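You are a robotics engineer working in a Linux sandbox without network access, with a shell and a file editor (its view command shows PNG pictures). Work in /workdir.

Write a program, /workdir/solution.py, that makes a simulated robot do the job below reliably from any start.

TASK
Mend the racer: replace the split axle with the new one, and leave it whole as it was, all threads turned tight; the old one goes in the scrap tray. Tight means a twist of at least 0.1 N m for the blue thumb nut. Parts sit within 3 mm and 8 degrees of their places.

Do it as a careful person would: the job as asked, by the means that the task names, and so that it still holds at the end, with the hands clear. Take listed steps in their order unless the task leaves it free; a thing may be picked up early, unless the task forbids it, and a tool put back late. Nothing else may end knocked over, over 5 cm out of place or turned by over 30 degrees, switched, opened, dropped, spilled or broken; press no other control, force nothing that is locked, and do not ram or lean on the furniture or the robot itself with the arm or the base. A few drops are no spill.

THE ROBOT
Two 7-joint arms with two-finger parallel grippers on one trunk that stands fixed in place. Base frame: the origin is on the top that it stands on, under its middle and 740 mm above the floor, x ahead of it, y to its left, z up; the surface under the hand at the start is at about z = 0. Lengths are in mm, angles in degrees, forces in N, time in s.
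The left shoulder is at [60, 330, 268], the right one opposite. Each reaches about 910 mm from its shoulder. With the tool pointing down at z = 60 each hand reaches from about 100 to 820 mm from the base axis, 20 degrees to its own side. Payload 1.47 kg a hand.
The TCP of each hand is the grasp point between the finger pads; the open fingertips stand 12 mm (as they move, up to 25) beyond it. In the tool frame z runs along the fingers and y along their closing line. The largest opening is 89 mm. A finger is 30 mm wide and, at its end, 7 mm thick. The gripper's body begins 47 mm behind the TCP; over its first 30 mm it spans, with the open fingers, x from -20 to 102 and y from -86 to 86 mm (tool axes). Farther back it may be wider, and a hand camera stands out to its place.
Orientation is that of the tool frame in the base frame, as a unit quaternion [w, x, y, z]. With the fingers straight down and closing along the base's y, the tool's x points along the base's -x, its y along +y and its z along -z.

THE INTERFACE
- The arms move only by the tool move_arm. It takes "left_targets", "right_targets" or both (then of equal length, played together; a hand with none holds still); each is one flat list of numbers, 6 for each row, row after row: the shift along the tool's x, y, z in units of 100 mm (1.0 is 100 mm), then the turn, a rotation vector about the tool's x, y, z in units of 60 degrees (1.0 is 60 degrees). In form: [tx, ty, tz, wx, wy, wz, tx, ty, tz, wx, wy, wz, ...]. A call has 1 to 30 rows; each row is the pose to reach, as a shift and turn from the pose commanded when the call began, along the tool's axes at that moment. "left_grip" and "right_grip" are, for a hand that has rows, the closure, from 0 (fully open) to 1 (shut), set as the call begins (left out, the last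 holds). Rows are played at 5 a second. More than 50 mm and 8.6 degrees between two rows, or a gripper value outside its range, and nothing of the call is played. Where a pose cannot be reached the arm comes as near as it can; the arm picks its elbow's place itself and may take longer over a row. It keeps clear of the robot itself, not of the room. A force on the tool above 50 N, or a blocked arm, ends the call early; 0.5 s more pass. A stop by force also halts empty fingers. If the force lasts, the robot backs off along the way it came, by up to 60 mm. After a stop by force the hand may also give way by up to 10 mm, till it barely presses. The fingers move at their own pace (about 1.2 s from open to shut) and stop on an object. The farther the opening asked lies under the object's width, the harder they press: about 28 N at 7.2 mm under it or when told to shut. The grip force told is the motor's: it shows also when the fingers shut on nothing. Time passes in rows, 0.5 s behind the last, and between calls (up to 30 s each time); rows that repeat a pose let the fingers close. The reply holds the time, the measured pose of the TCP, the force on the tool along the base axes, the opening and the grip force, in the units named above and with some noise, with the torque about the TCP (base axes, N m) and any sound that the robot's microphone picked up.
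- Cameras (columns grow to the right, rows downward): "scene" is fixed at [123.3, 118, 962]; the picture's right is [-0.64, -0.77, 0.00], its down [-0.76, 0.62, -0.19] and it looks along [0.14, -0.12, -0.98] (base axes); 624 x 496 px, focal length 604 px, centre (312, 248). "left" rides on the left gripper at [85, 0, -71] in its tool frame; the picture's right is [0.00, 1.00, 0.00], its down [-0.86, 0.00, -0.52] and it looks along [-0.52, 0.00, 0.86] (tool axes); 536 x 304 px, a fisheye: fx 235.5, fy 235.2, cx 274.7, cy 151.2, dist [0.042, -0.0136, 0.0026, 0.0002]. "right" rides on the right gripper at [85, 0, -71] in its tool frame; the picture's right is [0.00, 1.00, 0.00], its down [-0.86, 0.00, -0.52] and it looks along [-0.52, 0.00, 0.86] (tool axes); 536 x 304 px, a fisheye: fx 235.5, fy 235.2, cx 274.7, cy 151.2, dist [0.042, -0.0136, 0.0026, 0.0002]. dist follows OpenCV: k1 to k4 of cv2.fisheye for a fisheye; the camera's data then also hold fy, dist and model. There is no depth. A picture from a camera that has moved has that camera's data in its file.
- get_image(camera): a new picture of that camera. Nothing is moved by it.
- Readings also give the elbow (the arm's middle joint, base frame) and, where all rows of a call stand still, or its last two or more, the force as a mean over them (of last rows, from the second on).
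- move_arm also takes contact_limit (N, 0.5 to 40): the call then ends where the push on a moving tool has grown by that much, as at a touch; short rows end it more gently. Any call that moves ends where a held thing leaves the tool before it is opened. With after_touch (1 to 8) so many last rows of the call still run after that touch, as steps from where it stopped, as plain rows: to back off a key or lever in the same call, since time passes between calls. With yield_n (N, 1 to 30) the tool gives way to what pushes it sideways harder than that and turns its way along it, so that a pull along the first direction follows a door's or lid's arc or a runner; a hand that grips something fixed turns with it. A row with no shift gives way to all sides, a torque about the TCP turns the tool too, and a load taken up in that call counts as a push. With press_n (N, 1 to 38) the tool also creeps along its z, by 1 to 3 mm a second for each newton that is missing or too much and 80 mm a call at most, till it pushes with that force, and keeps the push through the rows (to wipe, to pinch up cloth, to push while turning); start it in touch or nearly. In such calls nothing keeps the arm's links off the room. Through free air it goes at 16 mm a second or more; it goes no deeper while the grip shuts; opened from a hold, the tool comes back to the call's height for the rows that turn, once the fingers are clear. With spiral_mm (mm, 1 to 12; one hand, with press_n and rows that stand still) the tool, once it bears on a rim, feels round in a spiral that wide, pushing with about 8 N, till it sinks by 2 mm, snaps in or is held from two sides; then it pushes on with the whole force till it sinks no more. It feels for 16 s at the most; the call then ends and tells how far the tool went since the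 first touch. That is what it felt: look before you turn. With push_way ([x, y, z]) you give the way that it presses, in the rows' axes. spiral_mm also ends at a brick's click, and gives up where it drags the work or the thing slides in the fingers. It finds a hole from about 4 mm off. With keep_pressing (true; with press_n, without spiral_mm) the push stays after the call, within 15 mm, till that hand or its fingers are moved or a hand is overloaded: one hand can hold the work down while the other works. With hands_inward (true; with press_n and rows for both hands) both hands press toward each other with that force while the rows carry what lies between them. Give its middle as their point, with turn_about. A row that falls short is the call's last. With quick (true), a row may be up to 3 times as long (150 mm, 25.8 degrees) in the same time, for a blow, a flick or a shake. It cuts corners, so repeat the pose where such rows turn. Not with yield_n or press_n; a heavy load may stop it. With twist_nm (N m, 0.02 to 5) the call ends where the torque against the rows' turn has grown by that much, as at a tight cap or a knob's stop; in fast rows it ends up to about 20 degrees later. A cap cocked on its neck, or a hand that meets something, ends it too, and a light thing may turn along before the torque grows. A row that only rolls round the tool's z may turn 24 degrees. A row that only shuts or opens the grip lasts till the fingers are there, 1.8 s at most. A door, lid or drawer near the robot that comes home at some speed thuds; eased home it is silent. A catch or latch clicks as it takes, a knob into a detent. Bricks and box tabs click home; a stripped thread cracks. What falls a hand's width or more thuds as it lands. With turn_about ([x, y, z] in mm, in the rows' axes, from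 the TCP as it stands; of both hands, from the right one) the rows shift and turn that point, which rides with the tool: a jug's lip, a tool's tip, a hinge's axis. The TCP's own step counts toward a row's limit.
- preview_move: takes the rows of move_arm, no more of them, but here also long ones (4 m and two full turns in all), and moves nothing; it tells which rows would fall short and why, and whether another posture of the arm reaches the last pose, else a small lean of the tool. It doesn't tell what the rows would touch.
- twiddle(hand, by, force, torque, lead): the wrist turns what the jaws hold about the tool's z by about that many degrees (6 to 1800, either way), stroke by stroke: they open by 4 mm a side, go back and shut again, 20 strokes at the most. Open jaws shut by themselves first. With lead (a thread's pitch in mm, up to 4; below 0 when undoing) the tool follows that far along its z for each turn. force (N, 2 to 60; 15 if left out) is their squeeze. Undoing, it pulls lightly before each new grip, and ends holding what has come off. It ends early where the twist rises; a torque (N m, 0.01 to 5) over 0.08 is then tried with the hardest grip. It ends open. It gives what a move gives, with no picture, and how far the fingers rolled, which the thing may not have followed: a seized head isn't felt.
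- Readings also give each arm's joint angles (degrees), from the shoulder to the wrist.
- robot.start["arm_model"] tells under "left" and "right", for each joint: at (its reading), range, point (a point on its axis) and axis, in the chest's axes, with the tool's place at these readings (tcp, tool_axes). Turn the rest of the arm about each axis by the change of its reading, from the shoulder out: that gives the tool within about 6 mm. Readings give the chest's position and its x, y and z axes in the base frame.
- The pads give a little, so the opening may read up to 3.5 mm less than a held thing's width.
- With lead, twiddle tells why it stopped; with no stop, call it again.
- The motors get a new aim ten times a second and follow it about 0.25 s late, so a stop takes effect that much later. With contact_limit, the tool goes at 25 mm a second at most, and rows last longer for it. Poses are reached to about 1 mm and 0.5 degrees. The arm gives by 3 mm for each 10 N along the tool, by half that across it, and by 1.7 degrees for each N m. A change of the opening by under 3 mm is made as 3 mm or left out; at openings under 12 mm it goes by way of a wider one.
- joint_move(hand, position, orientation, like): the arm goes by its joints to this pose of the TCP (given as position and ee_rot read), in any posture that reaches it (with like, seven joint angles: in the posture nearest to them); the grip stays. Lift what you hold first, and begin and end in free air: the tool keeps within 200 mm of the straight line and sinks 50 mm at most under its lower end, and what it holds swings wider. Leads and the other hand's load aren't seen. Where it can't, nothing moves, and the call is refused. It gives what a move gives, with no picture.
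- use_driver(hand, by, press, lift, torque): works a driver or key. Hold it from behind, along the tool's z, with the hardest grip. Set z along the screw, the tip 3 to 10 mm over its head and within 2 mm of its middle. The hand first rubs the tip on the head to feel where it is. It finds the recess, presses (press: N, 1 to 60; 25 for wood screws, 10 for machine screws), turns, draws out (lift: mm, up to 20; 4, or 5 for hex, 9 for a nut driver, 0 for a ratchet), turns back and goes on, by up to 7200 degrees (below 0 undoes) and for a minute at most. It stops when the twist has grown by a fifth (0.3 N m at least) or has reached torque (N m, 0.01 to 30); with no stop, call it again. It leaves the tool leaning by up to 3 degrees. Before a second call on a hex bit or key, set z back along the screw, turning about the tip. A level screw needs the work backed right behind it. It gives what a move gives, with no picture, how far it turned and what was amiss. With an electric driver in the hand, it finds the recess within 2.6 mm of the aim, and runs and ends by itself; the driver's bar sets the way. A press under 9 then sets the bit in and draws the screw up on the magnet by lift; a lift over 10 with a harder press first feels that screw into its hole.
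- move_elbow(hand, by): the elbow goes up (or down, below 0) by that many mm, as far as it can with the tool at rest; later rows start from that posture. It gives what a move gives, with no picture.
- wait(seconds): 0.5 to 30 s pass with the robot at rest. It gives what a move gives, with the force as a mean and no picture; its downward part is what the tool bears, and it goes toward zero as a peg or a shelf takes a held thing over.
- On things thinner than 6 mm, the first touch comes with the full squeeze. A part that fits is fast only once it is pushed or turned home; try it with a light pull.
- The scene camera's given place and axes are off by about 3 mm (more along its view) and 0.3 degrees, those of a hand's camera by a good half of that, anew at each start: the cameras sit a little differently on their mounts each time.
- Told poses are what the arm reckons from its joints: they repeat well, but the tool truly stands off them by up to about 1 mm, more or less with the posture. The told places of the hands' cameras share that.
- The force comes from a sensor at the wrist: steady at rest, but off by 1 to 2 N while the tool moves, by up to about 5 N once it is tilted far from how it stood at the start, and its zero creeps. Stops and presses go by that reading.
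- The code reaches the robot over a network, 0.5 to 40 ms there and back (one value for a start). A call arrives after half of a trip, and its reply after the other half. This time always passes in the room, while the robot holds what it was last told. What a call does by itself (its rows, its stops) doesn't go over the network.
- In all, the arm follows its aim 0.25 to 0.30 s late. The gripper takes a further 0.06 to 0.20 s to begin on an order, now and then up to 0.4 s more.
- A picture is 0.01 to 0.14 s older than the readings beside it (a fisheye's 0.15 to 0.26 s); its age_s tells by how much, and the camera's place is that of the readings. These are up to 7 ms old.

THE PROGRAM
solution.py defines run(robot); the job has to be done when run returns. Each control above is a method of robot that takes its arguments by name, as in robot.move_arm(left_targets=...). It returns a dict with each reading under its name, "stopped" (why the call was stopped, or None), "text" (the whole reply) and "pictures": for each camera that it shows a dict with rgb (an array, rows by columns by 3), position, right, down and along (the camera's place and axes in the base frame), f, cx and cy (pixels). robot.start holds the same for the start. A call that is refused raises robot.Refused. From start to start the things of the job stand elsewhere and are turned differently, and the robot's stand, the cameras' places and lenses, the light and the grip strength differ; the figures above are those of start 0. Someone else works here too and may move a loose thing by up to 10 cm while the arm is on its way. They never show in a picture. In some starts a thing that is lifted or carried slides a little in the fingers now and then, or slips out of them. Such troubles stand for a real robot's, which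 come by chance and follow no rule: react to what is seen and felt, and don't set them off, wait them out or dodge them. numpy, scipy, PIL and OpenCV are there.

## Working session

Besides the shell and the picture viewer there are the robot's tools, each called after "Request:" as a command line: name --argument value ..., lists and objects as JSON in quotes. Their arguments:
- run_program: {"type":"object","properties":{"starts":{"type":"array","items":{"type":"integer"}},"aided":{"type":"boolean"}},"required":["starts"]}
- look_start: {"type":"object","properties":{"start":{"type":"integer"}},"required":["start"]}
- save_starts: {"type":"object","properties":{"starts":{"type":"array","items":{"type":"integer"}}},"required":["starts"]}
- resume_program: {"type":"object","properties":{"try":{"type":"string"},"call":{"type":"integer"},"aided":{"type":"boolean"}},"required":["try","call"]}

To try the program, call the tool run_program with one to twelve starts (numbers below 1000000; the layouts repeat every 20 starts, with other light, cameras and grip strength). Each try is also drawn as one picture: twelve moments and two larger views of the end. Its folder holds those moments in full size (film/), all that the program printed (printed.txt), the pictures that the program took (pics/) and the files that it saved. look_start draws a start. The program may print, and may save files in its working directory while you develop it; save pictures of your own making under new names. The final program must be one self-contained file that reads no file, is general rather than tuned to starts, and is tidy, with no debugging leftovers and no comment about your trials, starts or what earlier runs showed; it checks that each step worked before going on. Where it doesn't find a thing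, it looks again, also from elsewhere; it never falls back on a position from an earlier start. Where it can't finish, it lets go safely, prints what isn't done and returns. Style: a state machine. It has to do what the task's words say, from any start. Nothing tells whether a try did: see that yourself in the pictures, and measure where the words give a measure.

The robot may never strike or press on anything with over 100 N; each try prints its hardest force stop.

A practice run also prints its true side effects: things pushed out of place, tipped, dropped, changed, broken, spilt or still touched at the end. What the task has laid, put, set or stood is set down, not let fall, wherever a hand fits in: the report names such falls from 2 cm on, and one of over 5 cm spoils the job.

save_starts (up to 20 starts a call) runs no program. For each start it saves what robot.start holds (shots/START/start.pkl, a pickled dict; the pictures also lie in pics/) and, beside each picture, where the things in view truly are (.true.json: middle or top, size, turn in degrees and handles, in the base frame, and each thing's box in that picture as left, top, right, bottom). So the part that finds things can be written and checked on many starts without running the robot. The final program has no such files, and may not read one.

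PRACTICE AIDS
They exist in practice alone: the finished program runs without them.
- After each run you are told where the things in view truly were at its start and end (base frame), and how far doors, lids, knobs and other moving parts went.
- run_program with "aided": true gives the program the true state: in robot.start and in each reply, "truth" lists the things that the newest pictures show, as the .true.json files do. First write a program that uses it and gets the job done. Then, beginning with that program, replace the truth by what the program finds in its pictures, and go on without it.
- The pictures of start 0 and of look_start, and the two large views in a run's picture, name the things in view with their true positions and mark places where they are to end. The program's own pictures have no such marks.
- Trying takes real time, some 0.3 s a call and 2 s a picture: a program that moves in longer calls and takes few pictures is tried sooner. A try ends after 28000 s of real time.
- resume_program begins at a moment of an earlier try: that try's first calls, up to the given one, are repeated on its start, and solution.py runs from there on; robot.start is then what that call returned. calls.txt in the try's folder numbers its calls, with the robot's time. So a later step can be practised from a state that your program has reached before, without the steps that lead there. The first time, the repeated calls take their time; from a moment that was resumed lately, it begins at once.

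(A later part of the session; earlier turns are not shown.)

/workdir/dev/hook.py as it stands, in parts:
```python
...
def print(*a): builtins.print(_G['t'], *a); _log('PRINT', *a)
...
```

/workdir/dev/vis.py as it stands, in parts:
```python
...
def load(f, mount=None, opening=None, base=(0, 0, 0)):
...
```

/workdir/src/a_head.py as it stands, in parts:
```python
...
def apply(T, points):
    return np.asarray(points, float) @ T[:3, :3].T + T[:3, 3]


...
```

```bash
cd /workdir && python dev/lg.py 013_start4 318 372 split,new,body,wing,chassis | cut -c1-220
```

```text
#178 318.8 1 [0,0,0,0,0,0] {g0.2} -> [231.1,-120.3,115.3] F[0.16,0.01,0.13] Mz 0 o70.8 w-39
#179 319.8 2 [35,-0.3,9.4,0,-0.2,0.5]  -> [230.7,-84.9,105.7] F[0.4,0.1,-0.1] Mz 0 o70.8 w-36
#180 321 3 [-0.4,-0.1,13.7,0.1,-0.1,0]  -> [230.2,-86.2,92.3] F[0.28,0.18,-0.14] Mz -0.01 o70.8 w-36
#181 323 7 [1,0.5,30.3,-0.1,0.2,0] {c5} -> [231.1,-85.1,61.6] F[-0.1,0.3,0.1] Mz 0 o70.8 w-36
#182 324.1 3 [-0.1,-0.3,0,0,0,0]  -> [231.1,-85,61.8] F[0.06,-0.02,0.07] Mz 0 o70.8 w-36
#183 325.3 3 [-0.2,-0.3,0,0,0,0]  -> [230.7,-85.7,62] F[0.05,-0.05,0.11] Mz 0.01 o70.8 w-36
#184 326.7 1 [0,0,0,0,0,0] {g0.51} -> [230.7,-85.6,62.1] F[-0.01,-0.07,0.25] Mz 0.01 o54 w-36
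#185 SHOT 27 new(267,-354,26)y171t0 body(231,-67,54)y-90t0 wing(329,-226,16)y-91t0 split(231,-142,29)y-90t2 chassis(230,-80,44)y-90t0
fit held [27] at [230.7,-85.7,45.2,0.9,-1.2,89.8] moved [-0.2,0,-0.9,0,-1,0] agree 0.94
STATE lift body board 326.7 # 185
#186 328.8 6 [0,0,-6,0,0,0]  -> [230.4,-85.5,67.5] F[0.14,-0.05,-0.62] Mz 0 o54 w-36
#187 330.4 6 [0.1,0,-32,0,0,0]  -> [230.6,-85.2,99.8] F[0.2,-0.2,0] Mz 0 o44 ['stopped in row 6 : the held thing left the tool
PRINT lift: the arm was stopped on its way
STATE recover body board 330.4 # 187
#188 331.9 wait 0  {'seconds': 1} -> [230.5,-85.2,99.8] F[0.1,0.02,-0.06] Mz -0.01 o44 w-36
#189 333.1 1 [0,0,0,0,0,0] {g0.28} -> [230.5,-85.2,99.7] F[0.1,0.02,-0.05] Mz -0.01 o64 w-36
#190 333.9 1 [0.1,0,-15.3,0,0,0]  -> [230.3,-85.2,114.7] F[0,0,0.1] Mz 0 o64 w-36
#191 335.1 1 [0,0,0,0,0,0] {g0} -> [230.4,-85.2,114.8] F[0.2,0.02,0.06] Mz -0.01 o88.8 w-36
STATE inspect body board 335.1 # 191
#192 338.4 14 [-0.1,0.2,-0.2,0.4,-0.1,-90.2] {g0} -> [230.6,-85.3,115.7] F[0.14,0.04,-0.01] Mz 0 o88.8 w-119
#193 SHOT 28 new(267,-354,26)y171t0 body(230,-67,54)y-89t0 wing(329,-226,16)y-91t0 split(231,-142,29)y-90t2 chassis(230,-80,44)y-90t0
#194 341.9 14 [0,-35,0.6,0.2,-0.2,90] {g0} -> [230.5,-120.6,115.1] F[0.1,0.04,-0.04] Mz 0 o88.8 w-40
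#195 SHOT 29 new(267,-354,26)y171t0 body(230,-67,54)y-89t0 wing(329,-226,16)y-91t0 split(231,-142,29)y-90t2 chassis(230,-80,44)y-90t0
fit racer [28,29] at [230.2,-80.4,0,0,0,90.6] moved [0,0.5,0,0,0,0.6] agree 0.91
fit body [28,29] at [230.2,-85.4,46,0,0,90.7] moved [-0.1,0,0,0,0,0.1] agree 0.91
fit axle [28,29] at [230.7,-142.1,28.5,0,0,90] moved [0.2,0.1,0,0,0,-0.6] agree 0.93
STATE choose body board 341.9 # 195
STATE grasp body board 341.9 # 195
#196 344.1 1 [0,0,0,0,0,0] {g0.2} -> [230.5,-120.6,115.1] F[0.08,0.06,-0.02] Mz 0 o70.8 w-40
#197 345.1 2 [35.2,-0.4,8.7,-0.2,0.2,-0.9]  -> [230.2,-84.8,105.7] F[0.1,0.3,0.2] Mz -0.02 o70.8 w-37
#198 346.3 3 [-0.6,-0.1,13.7,0.4,0.1,0.1]  -> [229.8,-86.2,92.3] F[0.3,0.2,-0.1] Mz 0 o70.8 w-38
#199 348.3 7 [0.7,0.5,30.3,-0.1,-0.1,0.1] {c5} -> [230.3,-84.9,61.6] F[0,-0.1,-0.1] Mz 0 o70.8 w-38
#200 349.5 3 [-0.3,-0.1,0,0,0,0]  -> [230.3,-84.8,61.7] F[0.11,-0.04,0.16] Mz 0 o70.8 w-38
#201 350.7 3 [-0.4,-0.1,0,0,0,0]  -> [230.2,-85.8,62] F[0.05,-0.05,0.18] Mz 0 o70.8 w-38
#202 352.1 1 [0,0,0,0,0,0] {g0.51} -> [230.2,-85.7,62.1] F[0.03,-0.04,0.36] Mz 0 o54 w-38
#203 SHOT 30 new(267,-354,26)y171t0 body(230,-67,54)y-89t0 wing(329,-226,16)y-91t0 split(231,-142,29)y-90t2 chassis(230,-80,44)y-90t0
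fit held [30] at [230.1,-86,45.4,1,-1,90.8] moved [-0.3,0.1,-0.7,0,-1.1,0] agree 0.93
STATE lift body board 352.1 # 203
#204 353.9 5 [0,0,-6,0,0,0]  -> [230.5,-85.3,67.6] F[0.08,-0.02,-0.52] Mz 0 o54 w-38
#205 355.7 6 [0,0,-32,0,0,0]  -> [230.3,-85.8,99.4] F[0.4,-0.1,-0.5] Mz -0.01 o54 w-38
STATE lay_down body board 355.7 # 205
#206 356.5 1 [0,0,-6.7,0,0,0]  -> [230.1,-86,107] F[0.1,-0.1,-0.6] Mz 0 o54 w-38
#207 358.6 7 [7.6,93.2,0.9,0,-0.2,1]  -> [324.1,-77,105.4] F[0.4,-0.1,0.2] Mz -0.01 o44 ['stopped in row 7 : the held thing left the tool
PRINT lay_down: the arm was stopped on its way
STATE recover body board 358.6 # 207
#208 360.1 wait 0  {'seconds': 1} -> [323.7,-77.1,105.3] F[0.13,0.01,0.06] Mz -0.01 o44 w-46
#209 361.3 1 [0,0,0,0,0,0] {g0.28} -> [323.7,-77.1,105.3] F[0.14,0.01,0.04] Mz -0.01 o64 w-46
#210 362.1 1 [0,0,-9.7,0,0,0]  -> [323.8,-77.3,114.9] F[0.2,0,0] Mz -0.01 o64 w-46
#211 363.5 1 [0,0,0,0,0,0] {g0} -> [323.8,-77.3,114.9] F[0.16,-0.04,0.01] Mz -0.01 o88.8 w-46
STATE inspect body board 363.5 # 211
#212 366.9 14 [-8.2,-93.6,-0.6,0.1,0.4,-90.7] {g0} -> [229.9,-85.2,115.2] F[0.11,0.09,-0.01] Mz -0.01 o88.8 w-123
#213 SHOT 31 new(267,-354,26)y171t0 body(316,-61,24)y-90t0 wing(329,-226,16)y-91t0 split(231,-142,29)y-90t2 chassis(230,-80,44)y-89t0
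#214 370.3 14 [-0.3,-35.2,0.2,0.1,0.1,90] {g0} -> [231.1,-120.3,114.8] F[0.2,-0.02,0.09] Mz -0.01 o88.8 w-45
#215 SHOT 32 new(267,-354,26)y171t0 body(316,-61,24)y-90t0 wing(329,-226,16)y-91t0 split(231,-142,29)y-90t2 chassis(230,-80,44)y-89t0
fit racer [31,32] at [230.2,-80.3,0,0,0,90.4] moved [0,-0.1,0,0,0,-0.2] agree 0.91
fit axle [31,32] at [230.7,-142.4,28.5,0,0,90.2] moved [-0.1,-0.1,0,0,0,-0.2] agree 0.93
STATE choose body board 370.3 # 215
```

```bash
cd /workdir && python dev/lg.py 013_start0 510 536 nut,wing,chassis | cut -c1-220; ls runs/013_start0 | head -20; ls runs/013_start0/film
```

```text
#317 512.8 21 [0.3,0,20.3,0.1,-0.1,0.2] {c3} -> [280,-118.1,78.3] F[0.2,0.2,0.1] Mz 0.01 o56.2 ["stopped in row 21 : touch
#318 513.7 1 [0,0,0,0,0,0] {g0.24} -> [280,-118.1,78.2] F[0.21,0.39,-0.16] Mz 0.01 o66.7 w-50
#319 514.9 3 [0.1,0.1,-36.8,0,0,0]  -> [279.7,-118.1,115.1] F[0.2,1,-0.7] Mz 0 o66.7 w-51
STATE inspect wing racer 514.9 # 319
#320 518.2 14 [83.2,0.1,0.5,0.3,-0.1,-89.7] {g0} -> [280.3,-35.6,115] F[0.38,0.8,-0.27] Mz 0.02 o88.9 w-127
#321 SHOT 50 wing(280,-97,62)y-90t0 nut(247,121,15)y61t0 nut(337,-156,15)y-106t0 chassis(280,-30,44)y-90t0
#322 521.6 14 [0.4,-34.3,0.1,-0.1,0.3,89.5] {g0} -> [279.4,-69.4,114.8] F[0.16,0.81,-0.55] Mz 0.01 o88.9 w-44
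#323 SHOT 51 wing(280,-97,62)y-90t0 nut(247,121,15)y61t0 nut(337,-156,15)y-106t0 chassis(280,-30,44)y-90t0
fit racer [50,51] at [279.8,-30.4,0,0,0,90.2] moved [-0.5,-0.2,0,0,0,0.3] agree 0.93
fit wing [50,51] at [280.3,-118.6,62,0,0,90.4] moved [-0.3,-0.2,0,0,0,0.2] agree 0.89
STATE choose wing racer 521.6 # 323
STATE grasp rear nut racer 521.6 # 323
#324 525.3 10 [-87.5,57.5,-0.2,0,0.5,59.6] {g0} -> [336.9,-156.4,115.1] F[0.21,0.53,-0.41] Mz 0.01 o88.9 w-3
#325 SHOT 52 wing(280,-97,62)y-90t0 nut(247,121,15)y61t0 nut(337,-156,15)y-106t0 chassis(280,-30,44)y-90t0
fit nut [52] at [336.8,-156.5,15.7,0.2,-0.2,30.3] moved [-0.2,0.1,0,0,0,0] agree 1.00
#326 526.9 1 [0,0,0,0,0,0] {g0.52} -> [336.9,-156.3,115.1] F[0.09,0.68,-0.39] Mz 0.01 o42.5 w-3
#327 527.7 1 [-0.4,0.3,9.7,-0.3,0.2,0]  -> [336.8,-157,105.1] F[0.2,0.8,-0.3] Mz 0.01 o42.5 w-2
#328 529 4 [-0.1,-0.4,38.6,0.2,0.1,0.1]  -> [336.8,-156.6,66.5] F[0.54,0.79,-0.6] Mz 0.01 o42.5 w-1
#329 531 7 [-0.4,0,30,0,-0.4,0] {c5} -> [336.9,-156.3,36.4] F[0.3,0.6,0] Mz 0 o42.5 w1
#330 532.3 1 [0,0,0,0,0,0] {g0.83} -> [336.8,-156.3,36.3] F[0.05,0.68,-0.31] Mz 0.01 o25 w1
#331 SHOT 53 wing(286,-157,14)y100t168 nut(247,121,15)y61t0 nut(337,-156,15)y-106t0 chassis(280,-30,44)y-90t0
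fit held [53] at [336.9,-156.2,15.2,0.1,-0.1,30.3] moved [0.1,0,-0.3,0,0,0] agree 1.00
STATE lift rear nut racer 532.3 # 331
#332 533.5 3 [0,0,-15,0,0,0]  -> [336.6,-156.7,51.8] F[0.2,0.6,-0.9] Mz 0.01 o25 w0
STATE seat rear nut racer 533.5 # 332
#333 534.9 4 [0.1,-0.1,-57,0,0,0]  -> [336.4,-156.4,108.6] F[0.1,0.7,-0.5] Mz 0 o25 w-2
calls.txt
film
film.png
job146.pkl
job173.pkl
job197.pkl
job20.pkl
job221.pkl
job268.pkl
job294.pkl
job319.pkl
job381.pkl
job439.pkl
job82.pkl
log.txt
pics
printed.txt
s000.pkl
s001.pkl
s002.pkl
00_0s.png
01_30s.png
02_66s.png
03_90s.png
04_131s.png
05_187s.png
06_264s.png
07_365s.png
08_503s.png
09_593s.png
10_699s.png
11_792s.png
```

```bash
cd /workdir && for s in 0 1 2 4; do echo == $s; python dev/lg.py 013_start$s 0 900 new m | awk '/STATE seat new/{f=1} /STATE inspect new/{f=0} f' | cut -c1-150; done; python dev/lg.py 013_start0 0 900 new,chassis | awk '/STATE seat new/{f=1} /STATE inspect new/{f=0} f' | cut -c1-140 | head -24; grep -n "yield" runs/006*/calls.txt | head -5 | cut -c1-300
```

```text
== 0
STATE seat new axle racer 394.2 # 238
#242 SHOT 39 new(280,-91,49)y90t2
fit held [39] at [279.7,-91,48.3,0.3,-0.3,-89.9] moved [-0.1,0,0.1,0,0,0] agree 0.84
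#244 405.3 20 [0.1,0.2,19.4,-0.2,0.1,-0.2] {c3} -> [279.9,-90.8,47.8] F[0.2,0.1,-0.5] Mz 0 o72.5 ["stopped in row 9 : touch
#247 409.9 20 [0.3,0,19.1,-0.2,0,0] {c3} -> [281.2,-91.2,47.3] F[0.5,-0.2,-0.7] Mz 0.01 o72.2 ["stopped in row 10 : touch
#253 417.6 19 [0.4,0,18.6,-0.1,0.1,0] {c3} -> [280.6,-90.3,48.4] F[0.3,0.2,-0.6] Mz 0.02 o72.5 ["stopped in row 8 : touch
#258 424 19 [-0.3,0.2,18.5,0,0,0] {c3} -> [278.6,-89.9,49] F[0.3,0.9,-1.1] Mz 0 o74.5 ["stopped in row 8 : touch
#263 431.5 20 [-0.3,0.2,19.5,0.2,-0.2,0.1] {c3} -> [278.1,-91.3,47.1] F[0.7,0.9,-0.5] Mz 0.01 o75.3 ["stopped in row 10 : touch
#266 437.8 20 [-0.2,0.1,19.2,-0.1,0.2,0] {c3} -> [279.3,-92.6,39] F[0.4,0.4,0] Mz 0.01 o75.3 ["stopped in row 19 : touch
== 1
STATE seat new axle racer 399.5 # 239
#243 SHOT 42 new(231,-142,49)y-89t0
fit held [42] at [231.4,-142.2,48.5,-0.2,0.3,91.1] moved [0,0,-0.2,0.1,0,0.1] agree 0.75
#249 415.9 20 [1.3,0.2,19.1,-0.4,-0.4,0.5] {c3} -> [231.3,-141,40] F[-0.3,-0.5,0.8] Mz 0.02 o72.8 ["stopped in row 18 : touch
#256 424.3 19 [2.4,0.9,18.1,-0.3,0.4,-0.1] {c3} -> [232.3,-140.2,52.7] F[-3.9,-1.8,0.8] Mz 0.01 o72.4 ["stopped in row 3 : touch
#260 428.7 20 [2.3,0.5,18.9,-0.5,0.3,-0.1] {c3} -> [232.1,-138.8,52.8] F[-3.3,-2.1,0.9] Mz 0.01 o72.4 ["stopped in row 4 : touch
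#265 435.5 21 [2,0.5,20.7,0.2,0,-0.1] {c3} -> [230.9,-138.6,48.8] F[-0.7,-0.9,0.6] Mz 0.03 o72.8 ["stopped in row 9 : touch
#271 445.2 20 [2,0.6,19.3,-0.3,0,-0.1] {c3} -> [230.5,-140.3,39.8] F[-0.4,-0.4,0.8] Mz 0.03 o72.8 ["stopped in row 18 : touch
== 2
STATE seat new axle racer 405.4 # 243
#247 SHOT 43 new(231,-241,49)y90t1
fit held [43] at [230.4,-241.9,48.5,-0.2,-0.3,90.1] moved [-0.1,0,0,0,0,0] agree 0.83
#249 417.1 20 [0.4,0.1,19.6,-0.2,0.2,0.1] {c3} -> [229.9,-240.9,38.8] F[-0.5,-1.6,-0.2] Mz 0 o74.9 ["stopped in row 18 : touch
== 4
STATE seat new axle racer 426.5 # 253
#257 SHOT 43 new(231,-143,49)y-90t1
fit held [43] at [230.5,-143.8,48.5,-0.1,0.1,-89.9] moved [0.1,0,0,0,0,0] agree 0.90
#263 443.4 19 [0.3,-0.2,18.2,-0.1,-0.1,0.3] {c3} -> [231,-142.7,39.6] F[0.2,-0.1,-0.3] Mz 0 o74.8 ["stopped in row 17 : touch
STATE seat new axle racer 394.2 # 238
#239 395.6 4 [-0.3,0,-57.7,0,0,0]  -> [323.4,-289.1,108.7] F[0.1,0.4,-1] Mz 0 o72.2 w59
#240 399.9 19 [-190.4,-69.8,0.7,-0.3,0.1,-147.1]  -> [280.1,-91.6,108] F[0.2,0.7,-1.2] Mz 0 o72.2 w-45
#241 401.7 6 [0.5,-0.4,48.5,-0.2,0,-0.2]  -> [279.5,-91,59.3] F[0.37,0.64,-1.07] Mz 0 o72.2 w-44
#242 SHOT 39 new(280,-91,49)y90t2 chassis(280,-30,44)y-91t0
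fit held [39] at [279.7,-91,48.3,0.3,-0.3,-89.9] moved [-0.1,0,0.1,0,0,0] agree 0.84
#243 402.9 3 [-0.1,0,4.8,0.5,0,0.3]  -> [279.4,-91.2,54.9] F[0.5,0.52,-1.26] Mz 0 o72.2 w-44
#244 405.3 20 [0.1,0.2,19.4,-0.2,0.1,-0.2] {c3} -> [279.9,-90.8,47.8] F[0.2,0.1,-0.5] Mz 0 o72.5 ["stopped in row 9 : touch
#245 406.2 2 [0,0,-6.7,0,0,0]  -> [279.7,-90.8,54.6] F[0.2,0.6,-0.9] Mz 0 o72.2 w-44
#246 407.4 3 [-0.3,1.3,0.1,-0.2,0.1,-0.2]  -> [281,-91.4,54.6] F[0.03,0.45,-0.95] Mz -0.01 o72.2 w-44
#247 409.9 20 [0.3,0,19.1,-0.2,0,0] {c3} -> [281.2,-91.2,47.3] F[0.5,-0.2,-0.7] Mz 0.01 o72.2 ["stopped in row 10 : touch
#248 410.8 2 [0,0,-7.2,0,0,0]  -> [281.2,-90.9,54.9] F[-0.1,0.6,-1.2] Mz 0.01 o72.2 w-44
#249 412 3 [1,-0.9,0.4,0,0,0]  -> [280.4,-90.3,54.5] F[-0.16,0.5,-1.19] Mz 0.01 o72.2 w-44
#250 413.1 3 [0.2,-0.1,0,0,0,0]  -> [280.4,-90.3,54.6] F[-0.16,0.47,-1.18] Mz 0.01 o72.2 w-44
#251 414.3 3 [0.2,-0.1,0,0,0,0]  -> [279.7,-89.5,54.4] F[-0.14,0.61,-0.94] Mz 0.01 o72.2 w-44
#252 415.4 3 [-0.2,0.3,0,0,0,0]  -> [280.3,-90.3,54.1] F[-0.04,0.72,-1.05] Mz 0.01 o72.2 w-44
#253 417.6 19 [0.4,0,18.6,-0.1,0.1,0] {c3} -> [280.6,-90.3,48.4] F[0.3,0.2,-0.6] Mz 0.02 o72.5 ["stopped in row 8 : touch
#254 418.5 2 [0,0,-6.1,0,0,0]  -> [280,-89.5,55.1] F[0.6,0.8,-0.5] Mz 0 o72.2 w-44
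#255 419.7 3 [-0.4,-1.1,0.6,0,0,0]  -> [279.3,-90.2,54.1] F[0.33,1.08,-0.7] Mz 0.01 o72.2 w-44
#256 420.8 3 [0.2,-0.3,0,0,0,0]  -> [279.3,-90.3,54.1] F[0.32,1.06,-0.73] Mz 0.01 o72.2 w-44
#257 422 3 [0.2,-0.3,0,0,0,0]  -> [278.7,-89.6,54] F[0.85,0.6,-0.45] Mz 0 o72.2 w-44
#258 424 19 [-0.3,0.2,18.5,0,0,0] {c3} -> [278.6,-89.9,49] F[0.3,0.9,-1.1] Mz 0 o74.5 ["stopped in row 8 : touch
#259 425.5 2 [0,0,-5.5,0,0,0]  -> [278.6,-90,54.4] F[0.4,0.8,-1] Mz 0.01 o75.3 w-44
#260 426.6 3 [-1.1,-0.4,-0.1,-0.1,0.1,0]  -> [277.8,-90.7,55.4] F[0.55,0.92,-1.02] Mz 0.01 o75.3 w-44
```

```bash
cd /workdir && ls dev; grep -n "yield_n" dev/*.py | cut -c1-220 | head; grep -h "yield" runs/00[68]*/printed.txt | cut -c1-250 | head; cat build.sh; nproc; free -g | head -2
```

```text
P.pkl
Q.pkl
base.py
cal0.pkl
hook.py
lg.py
m.png
m2.png
mont.py
rect.py
refine.py
scenes0.png
scenes1.png
scenes2.png
scenes3.png
shapes.py
shapes2.py
sub.py
t1.py
t2.py
t3.py
t4.py
t5.py
t6.py
t7.py
vis.py
x1.py
x10.py
x2.py
x3.py
x4.py
x5.py
x6.py
x7.py
x8.py
x9.py
dev/x7.py:21:    if kind == 'yield': h.go(hold=19, press_n=7, yield_n=1.5)
axle yield (0, 3) end [277.8 -91.8  38.1] -90.0 F [2.  2.  1.5] dt 8 want z 38.5
axle yield (2.5, -3) end [281.3 -92.7  38.2] -90.0 F [-0.3  0.4  7.4] dt 8 want z 38.5
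body yield (0, 2.5) end [279.7 -32.6  90.5] -90.4 F [-0.1  1.7  5. ] dt 8 want z 62
body yield (2.5, -1) end [282.9 -36.7  91.1] -89.6 F [-0.5  0.4  7.5] dt 7 want z 62
wing yield (0, 2.5) end [ 281.3 -115.5   89.5] -89.9 F [ 0.1 -1.7  6.2] dt 7 want z 78.5
wing yield (2.5, -1) end [ 281.4 -119.4   78.5] -89.8 F [0.  1.1 6.2] dt 7 want z 78.5
nut yield (0, 2) end [280.1   6.4  91. ] -90.0 F [1.1 0.3 7. ] dt 7 want z 91
nut yield (3, 0) end [282.7   3.4  90.8] -89.8 F [ 0.9 -0.1  7.1] dt 7 want z 91
#!/bin/bash
# build.sh [dev]
cd /workdir
cat src/[a-z]_*.py > solution.py
if [ "$1" = dev ]; then
  echo; echo "STATES = $(python - <<'P'
import re
s=open('/workdir/src/g_job.py').read(); s=s[s.index('# ---- states'):]
print(re.findall(r'\n    def (\w+)\(self\):', s))
P
)" >> solution.py; cat dev/hook.py >> solution.py
fi
python -m py_compile solution.py && wc -l solution.py
2
               total        used        free      shared  buff/cache   available
Mem:               3           0           3           0           0           3
```

```bash
cd /workdir && for s in 0 1 2 4; do echo == $s; python dev/lg.py 013_start$s 0 900 body,wing m | awk '/STATE seat (body|wing)/{f=1} /STATE inspect/{f=0} f' | cut -c1-150; done; grep -h "PRINT" runs/013_start2/log.txt; grep -B3 -A1 "PRINT the" runs/013_start2/log.txt | cut -c1-330
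```

```text
== 0
STATE seat body racer 457.7 # 281
#285 SHOT 44 body(280,-17,94)y-90t1 wing(391,-172,16)y-90t0
fit held [44] at [280.1,-36.4,85,0.9,-1.1,90.1] moved [-0.2,0,-0.4,0,-0.6,0] agree 0.96
#292 477.1 18 [-0.2,0.2,17.5,0.2,0,-0.2] {c3} -> [279.9,-35.1,61.4] F[0.5,1,0.1] Mz 0.02 o53.8 ["stopped in row 18 : touch
STATE seat wing racer 501.9 # 311
#315 SHOT 49 body(280,-16,54)y-90t0 wing(280,-96,85)y-90t0
fit held [49] at [279.8,-116.5,85.7,0.4,-0.3,89.8] moved [0.8,0,0.6,0,0.5,0.1] agree 0.90
#317 512.8 21 [0.3,0,20.3,0.1,-0.1,0.2] {c3} -> [280,-118.1,78.3] F[0.2,0.2,0.1] Mz 0.01 o56.2 ["stopped in row 21 : touch
== 1
STATE seat body racer 466.8 # 287
#291 SHOT 47 body(230,-66,94)y-89t0 wing(335,-223,16)y-89t0
fit held [47] at [230.6,-84.5,84.5,1.9,-1.9,91] moved [-0.3,0,-0.6,0,-0.8,0] agree 0.96
#294 481.5 18 [0,0.2,17.5,0,0.1,0] {c3} -> [229.9,-84.6,62.4] F[-0.3,-0.3,0.5] Mz 0.02 o53.9 ["stopped in row 18 : touch
STATE seat wing racer 502 # 309
#313 SHOT 52 body(230,-67,54)y-90t0 wing(230,-146,85)y-90t0
fit held [52] at [230.7,-166.8,85.6,1,-1.1,90.5] moved [0.8,0,0.6,0,0,-0.1] agree 0.88
#315 513.1 21 [0.1,-0.2,20.7,0.1,0.2,0.2] {c3} -> [231.1,-167.1,78.3] F[-0.8,-0.5,1.2] Mz 0.02 o56.1 ["stopped in row 21 : touch
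== 2
STATE seat body racer 436.9 # 264
#268 SHOT 48 body(230,-166,94)y-90t0 wing(338,-330,16)y-90t0
fit held [48] at [230.1,-185.2,85.1,1.5,-1.2,89.8] moved [-0.1,0,-0.2,0,-0.4,0] agree 0.96
#275 455.9 17 [0.2,0,16.8,0,0,0] {c3} -> [229.7,-184.3,61.8] F[-0.8,-1.4,1] Mz -0.02 o54 ["stopped in row 17 : touch
STATE seat wing racer 480.7 # 294
#298 SHOT 53 body(230,-165,54)y-90t0 wing(230,-246,84)y-90t1
fit held [53] at [229.7,-266.6,84.6,0.3,-0.6,89.5] moved [0.7,0,0.5,0,0.8,-0.1] agree 0.93
#301 492.7 21 [-0.1,-0.2,20.4,-0.2,-0.1,0.1] {c3} -> [229.1,-267.1,79.7] F[-0.7,-1.2,0.4] Mz 0 o55.9 ["stopped in row 20 : touch
== 4
STATE seat body racer 467.7 # 282
#286 SHOT 49 body(230,-66,93)y-90t0 wing(329,-226,16)y-91t0
fit held [49] at [230.7,-85.5,83.6,1.4,-1.4,90] moved [-0.3,0,-0.6,0,-0.7,0] agree 0.96
#289 482.4 18 [0,0.1,17.7,-0.1,0.1,0.1] {c3} -> [230.9,-85.3,61.9] F[0,0.2,0.3] Mz 0 o54 ["stopped in row 18 : touch
STATE seat wing racer 503.2 # 304
#308 SHOT 54 body(231,-67,54)y-90t0 wing(231,-148,85)y-90t0
fit held [54] at [231.4,-168.2,85.7,0.1,-0.5,90] moved [0.8,0,0.5,0,0.7,0] agree 0.89
#310 514 21 [0.1,-0.2,20.4,-0.2,-0.1,0.1] {c3} -> [231.3,-168.2,79.8] F[0,-0.1,0.3] Mz 0.01 o56 ["stopped in row 20 : touch
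PRINT the rear nut slid by 1.3 mm and 0.1 degrees
PRINT the wing slid by 1.4 mm and 2.7 degrees
PRINT The racer has its new axle and is whole again, its nuts are tight, and the split axle is in the scrap tray.
  #144 265.8 move_ 5 [-0.2, 0.2, 36.9, -0.1, 0.2, 0.1]  -> [197.5, -28.2, 70.9] F[-0.65, -1.21, -0.31] Mz 0.0 o25.7 J[81, -9, -16, 156, -5, 33, -20] 
  #145 SHOT 19 narrow(229, -121, 29)y-90t2 new(299, -420, 26)y49t0 body(230, -166, 54)y-90t0 wing(229, -246, 62)y-90t0 nut(374, -111, 15)y136t0 nut(198, -27, 50)y35t1 split(230, -241, 29)y-90t2 tray(295, 55, 23)y-90t0 chassis(230, -179, 44)y-90t0 board(275, -180, 14)y-90t0
    fit held [19] at [197.6, -28.0, 49.2, -1.0, 0.8, 89.3] moved [0.1, -0.0, -1.3, -0.0, -0.1, 0.0] agree 1.00 
PRINT the rear nut slid by 1.3 mm and 0.1 degrees
  #146 268.0 move_ 8 [1.1, -0.9, 29.8, 0.2, -0.0, 14.6] {'contact_limit': 4} -> [196.4, -26.4, 41.3] F[-0.6, -1.7, -0.2] Mz 0.0 o25.7 J[80, -3, -15, 157, -2, 26, -8] 
--
  #165 296.1 move_ 5 [0.2, 0.2, 38.7, 0.0, 0.2, -0.2]  -> [337.5, -351.3, 67.4] F[-0.5, -1.44, -0.62] Mz 0.0 o55.9 J[59, -48, -72, 162, -59, 55, -52] 
  #166 SHOT 24 narrow(229, -121, 29)y-90t2 new(299, -420, 26)y49t0 body(229, -166, 54)y-90t0 wing(338, -330, 50)y-90t1 nut(374, -111, 15)y136t0 nut(197, -26, 15)y20t0 split(230, -241, 29)y-90t2 board(275, -180, 14)y-90t0 chassis(230, -179, 44)y-90t0 tray(295, 55, 23)y-90t0
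    fit held [24] at [337.6, -350.2, 51.4, -0.7, 0.4, 89.6] moved [1.2, 0.1, 0.7, -0.0, 2.7, -0.0] agree 0.91 
PRINT the wing slid by 1.4 mm and 2.7 degrees
  #167 298.4 move_ 8 [-1.7, 0.2, 31.8, 0.2, 2.7, 0.2] {'contact_limit': 4} -> [337.7, -352.2, 35.7] F[-0.4, -1.7, 0.0] Mz -0.01 o55.9 J[64, -44, -84, 162, -64, 48, -52] 
```

```bash
cd /workdir && grep -rh "would fall short" runs/*/printed.txt | cut -c1-420 | sort | uniq -c | sort -rn | head -8; grep -n "preview" dev/*.py | cut -c1-260 | head -8; cat dev/vis.py | head -50; python - <<'E'
import pickle,glob,json
for s in range(20):
    j=json.load(open(glob.glob(f'/workdir/shots/{s}/pics/*scene.true.json')[0]))
    L=j if isinstance(j,list) else j.get('things',j)
    print(s,[(t['name'].split()[0][:4] if 'axle' in t['name'] else t['name'].split()[-1][:5],[int(v) for v in t['centre'][:2]],int(t['yaw'])) for t in L if 'centre' in t and any(k in t['name'] for k in('new','chassis','tray'))])
E
```

```text
      2 ['left hand would fall short: row 1, 2, 3 (row 1: joint 1 at its end (1 is at the shoulder); short by 83.0 mm and 45.0 degrees; another posture of the arm reaches the last pose)'] ['stopped', 'text', 'left hand would fall short', 'truth', 'pictures']
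      1 ['right hand would fall short: row 3 (row 3: joint 2, 4 at its end (1 is at the shoulder); short by 24.0 mm and 0.0 degrees; another posture of the arm reaches the last pose)'] ['stopped', 'text', 'right hand would fall short', 'truth', 'pictures']
      1 ["right hand would fall short: row 3 (row 3: the arm would meet the robot's body; short by 105.0 mm and 2.0 degrees; no clear posture reaches the last pose from here; it does with the tool turned by [-11.0, 11.0, 0.0] degrees about the base axes)"] ['stopped', 'text', 'right hand would fall short', 'truth', 'pictures']
dev/x6.py:2:    r = h.robot.preview_move(**{h.side + '_targets': h.rows(poses)})
import pickle, sys, os
from PIL import Image
for f in ('a_head', 'b_solids', 'c_parts', 'd_vision', 'e_search'):
    p = f'/workdir/src/{f}.py'
    if os.path.exists(p): exec(compile(open(p).read(), p, 'exec'))
NOM = pose((85, 0, -71)); 
def load(f, mount=None, opening=None, base=(0, 0, 0)):
    d = pickle.load(open(f, 'rb')); pic = d['pic']
    if 'camera' in d:
        s = Shot(pic, d['camera'], d['fingers']); s.d = d; s.tool = d.get('tool'); s.truth = d.get('truth'); return s
    C = shifted(told_camera(pic), -np.array(base))
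    M = pose((85, 0, -71)); M[:3, :3] = np.c_[[0, 1, 0], [-0.8557, 0, -0.5175], [-0.5175, 0, 0.8557]]
    tool = C @ inverse(M)
    if 'pos' in d: tool = pose(d['pos']); tool[:3, :3] = d['rot']; C = tool @ M
    s = Shot(pic, C if mount is None else C @ mount, placed(tool, finger_shape(opening or d.get('open', 89)))); s.tool = tool; s.truth = d['r'].get('truth'); return s
def draw(shot, solids, others=(), scale=3, crop=True, reach=2, gamma=1.0):
    im = cv2.resize((255 * np.clip(shot.rgb / 255, 0, 1) ** gamma).astype(np.uint8), None, fx=scale, fy=scale, interpolation=cv2.INTER_CUBIC)
    m = cv2.resize((shot.visible() < 0.5).astype(np.uint8), None, fx=scale, fy=scale, interpolation=cv2.INTER_NEAREST)
    cv2.drawContours(im, cv2.findContours(m, cv2.RETR_LIST, cv2.CHAIN_APPROX_NONE)[0], -1, (255, 128, 0), 1)
    marks = outline(shot, solids, list(others)) if solids else []
    if not marks: return im
    P, N, F, S = match_edges(shot, solids, marks, reach)
    E = shot.pixels(P)
    for e, f, s in zip(E, F, S):
        ok = s > 0.5 and np.linalg.norm(e - f) < 1.5
        cv2.circle(im, tuple(((e + 0.5) * scale - 0.5).round().astype(int)), 1, (255, 255, 0) if ok else (255, 0, 255), -1)
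    if crop and len(E):
        lo = np.maximum((E.min(0) - 12) * scale, 0).astype(int); hi = ((E.max(0) + 12) * scale).astype(int)
        im = im[lo[1]:hi[1], lo[0]:hi[0]]
    return im
def sheet(ims, out='/workdir/dev/m.png', width=1800):
    rows, cur, w = [], [], 0
    for im in ims:
        if cur and w + im.shape[1] > width: rows.append(cur); cur, w = [], 0
        cur.append(im); w += im.shape[1] + 2
    rows.append(cur)
    R = []
    for r in rows:
        H = max(i.shape[0] for i in r); R.append(np.hstack([np.pad(i, ((0, H + 2 - i.shape[0]), (0, 2), (0, 0))) for i in r]))
    W = max(r.shape[1] for r in R)
    Image.fromarray(np.vstack([np.pad(r, ((0, 0), (0, W - r.shape[1]), (0, 0))) for r in R])).save(out)
def show(T): return f"({T[0,3]:.2f},{T[1,3]:.2f},{T[2,3]:.2f}) h{heading(T):.2f}"
def six(T): return np.round(np.r_[T[:3, 3], turn_of(T)], 2)
0 [('new', [324, -290], -57), ('tray', [345, 205], -90), ('chass', [280, -30], -90)]
1 [('new', [243, -323], -139), ('tray', [295, 155], -90), ('chass', [230, -80], -90)]
2 [('new', [299, -420], 49), ('tray', [295, 55], -90), ('chass', [230, -180], -90)]
3 [('new', [362, -384], 142), ('chass', [280, -130], -90), ('tray', [345, 105], -90)]
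4 [('new', [267, -354], 171), ('tray', [295, 155], -90), ('chass', [230, -80], -90)]
5 [('new', [311, -392], -135), ('tray', [345, 105], -90), ('chass', [280, -130], -90)]
6 [('new', [315, -322], 86), ('tray', [295, 155], -90), ('chass', [230, -80], -90)]
7 [('new', [228, -359], -138), ('tray', [295, 155], -90), ('chass', [230, -80], -90)]
8 [('new', [290, -215], -90), ('tray', [345, 205], -90), ('chass', [280, -30], -90)]
9 [('new', [275, -413], 126), ('tray', [345, 105], -90)]
10 [('new', [283, -352], -121), ('tray', [295, 155], -90), ('chass', [230, -80], -90)]
11 [('new', [220, -295], -4), ('tray', [295, 155], -90), ('chass', [230, -80], -90)]
12 [('new', [240, -265], -90), ('tray', [295, 155], -90), ('chass', [230, -80], -90)]
13 [('new', [242, -323], 177), ('tray', [295, 155], -90), ('chass', [230, -80], -90)]
14 [('new', [240, -265], -90), ('tray', [295, 155], -90), ('chass', [230, -80], -90)]
15 [('new', [316, -292], 92), ('tray', [345, 205], -90), ('chass', [280, -30], -90)]
16 [('new', [236, -411], -146), ('tray', [295, 105], -90), ('chass', [230, -130], -90)]
17 [('new', [268, -361], 45), ('tray', [295, 155], -90), ('chass', [230, -80], -90)]
18 [('new', [301, -341], 20), ('tray', [295, 155], -90), ('chass', [230, -80], -90)]
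19 [('new', [240, -265], -90), ('tray', [295, 155], -90), ('chass', [230, -80], -90)]
```

```bash
cd /workdir && python - <<'E'
import pickle,numpy as np
np.set_printoptions(precision=1,suppress=True)
s=pickle.load(open('shots/0/start.pkl','rb'))
m=s['arm_model']['right']
for k,v in m.items(): print(k,v)
from scipy.spatial.transform import Rotation as R
P=np.array(m['point']);A=np.array(m['axis']);tcp=np.array(m['tcp']);ax=np.array(m['tool_axes'])
print([ (ax@(p-tcp)).round(1).tolist() for p in P[4:]])
def cross(p,a,q,b):
    t=np.linalg.lstsq(np.c_[a,-b],q-p,rcond=None)[0]; return p+t[0]*a,q+t[1]*b
S=cross(P[0],A[0],P[1],A[1]);W=cross(P[5],A[5],P[6],A[6]);print(S,W,ax@(W[1]-tcp))
for j4 in (122,140,150,156,162,165):
    w=R.from_rotvec(A[3]*(j4-m['at'][3]),degrees=True).apply(W[1]-P[3])+P[3]; print(j4,np.linalg.norm(w-S[0]))
E
```

```text
at [83.47, -18.14, -51.93, 122.54, -15.14, 69.54, -141.66]
range [[-175.0, 175.0], [-116.0, 118.0], [-175.0, 175.0], [-3.0, 181.0], [-175.0, 175.0], [-95.0, 178.0], [-175.0, 175.0]]
point [[60.0, -330.0, 0.0], [60.0, -330.0, 0.0], [49.6, -420.7, 278.5], [94.2, -394.8, 288.5], [378.9, -195.3, 239.0], [378.9, -195.3, 239.0], [438.5, -148.1, 142.0]]
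axis [[0.0, 0.0, 1.0], [-0.9935, 0.1138, 0.0], [-0.0354, -0.3094, 0.9503], [-0.5274, 0.8134, 0.2452], [0.7347, 0.5816, -0.3493], [-0.6206, 0.7842, 0.0005], [-0.0002, 0.0006, -1.0]]
slides [False, False, False, False, False, False, False]
tcp [438.4, -148.0, -7.8]
tool_axes [[-1.0, -0.0004, 0.0002], [-0.0004, 1.0, 0.0006], [-0.0002, 0.0006, -1.0]]
[[59.6, -47.1, -246.8], [59.6, -47.1, -246.8], [-0.1, -0.0, -149.8]]
(array([  60., -330.,    0.]), array([  60., -330.,    0.])) (array([ 378.9, -195.3,  239. ]), array([ 438.5, -148.2,  239. ])) [  -0.1   -0.  -246.8]
122 485.63402959684515
140 399.7918982470003
150 349.0620400096994
156 318.03953913453057
162 286.89466754138493
165 271.38361877184275
```

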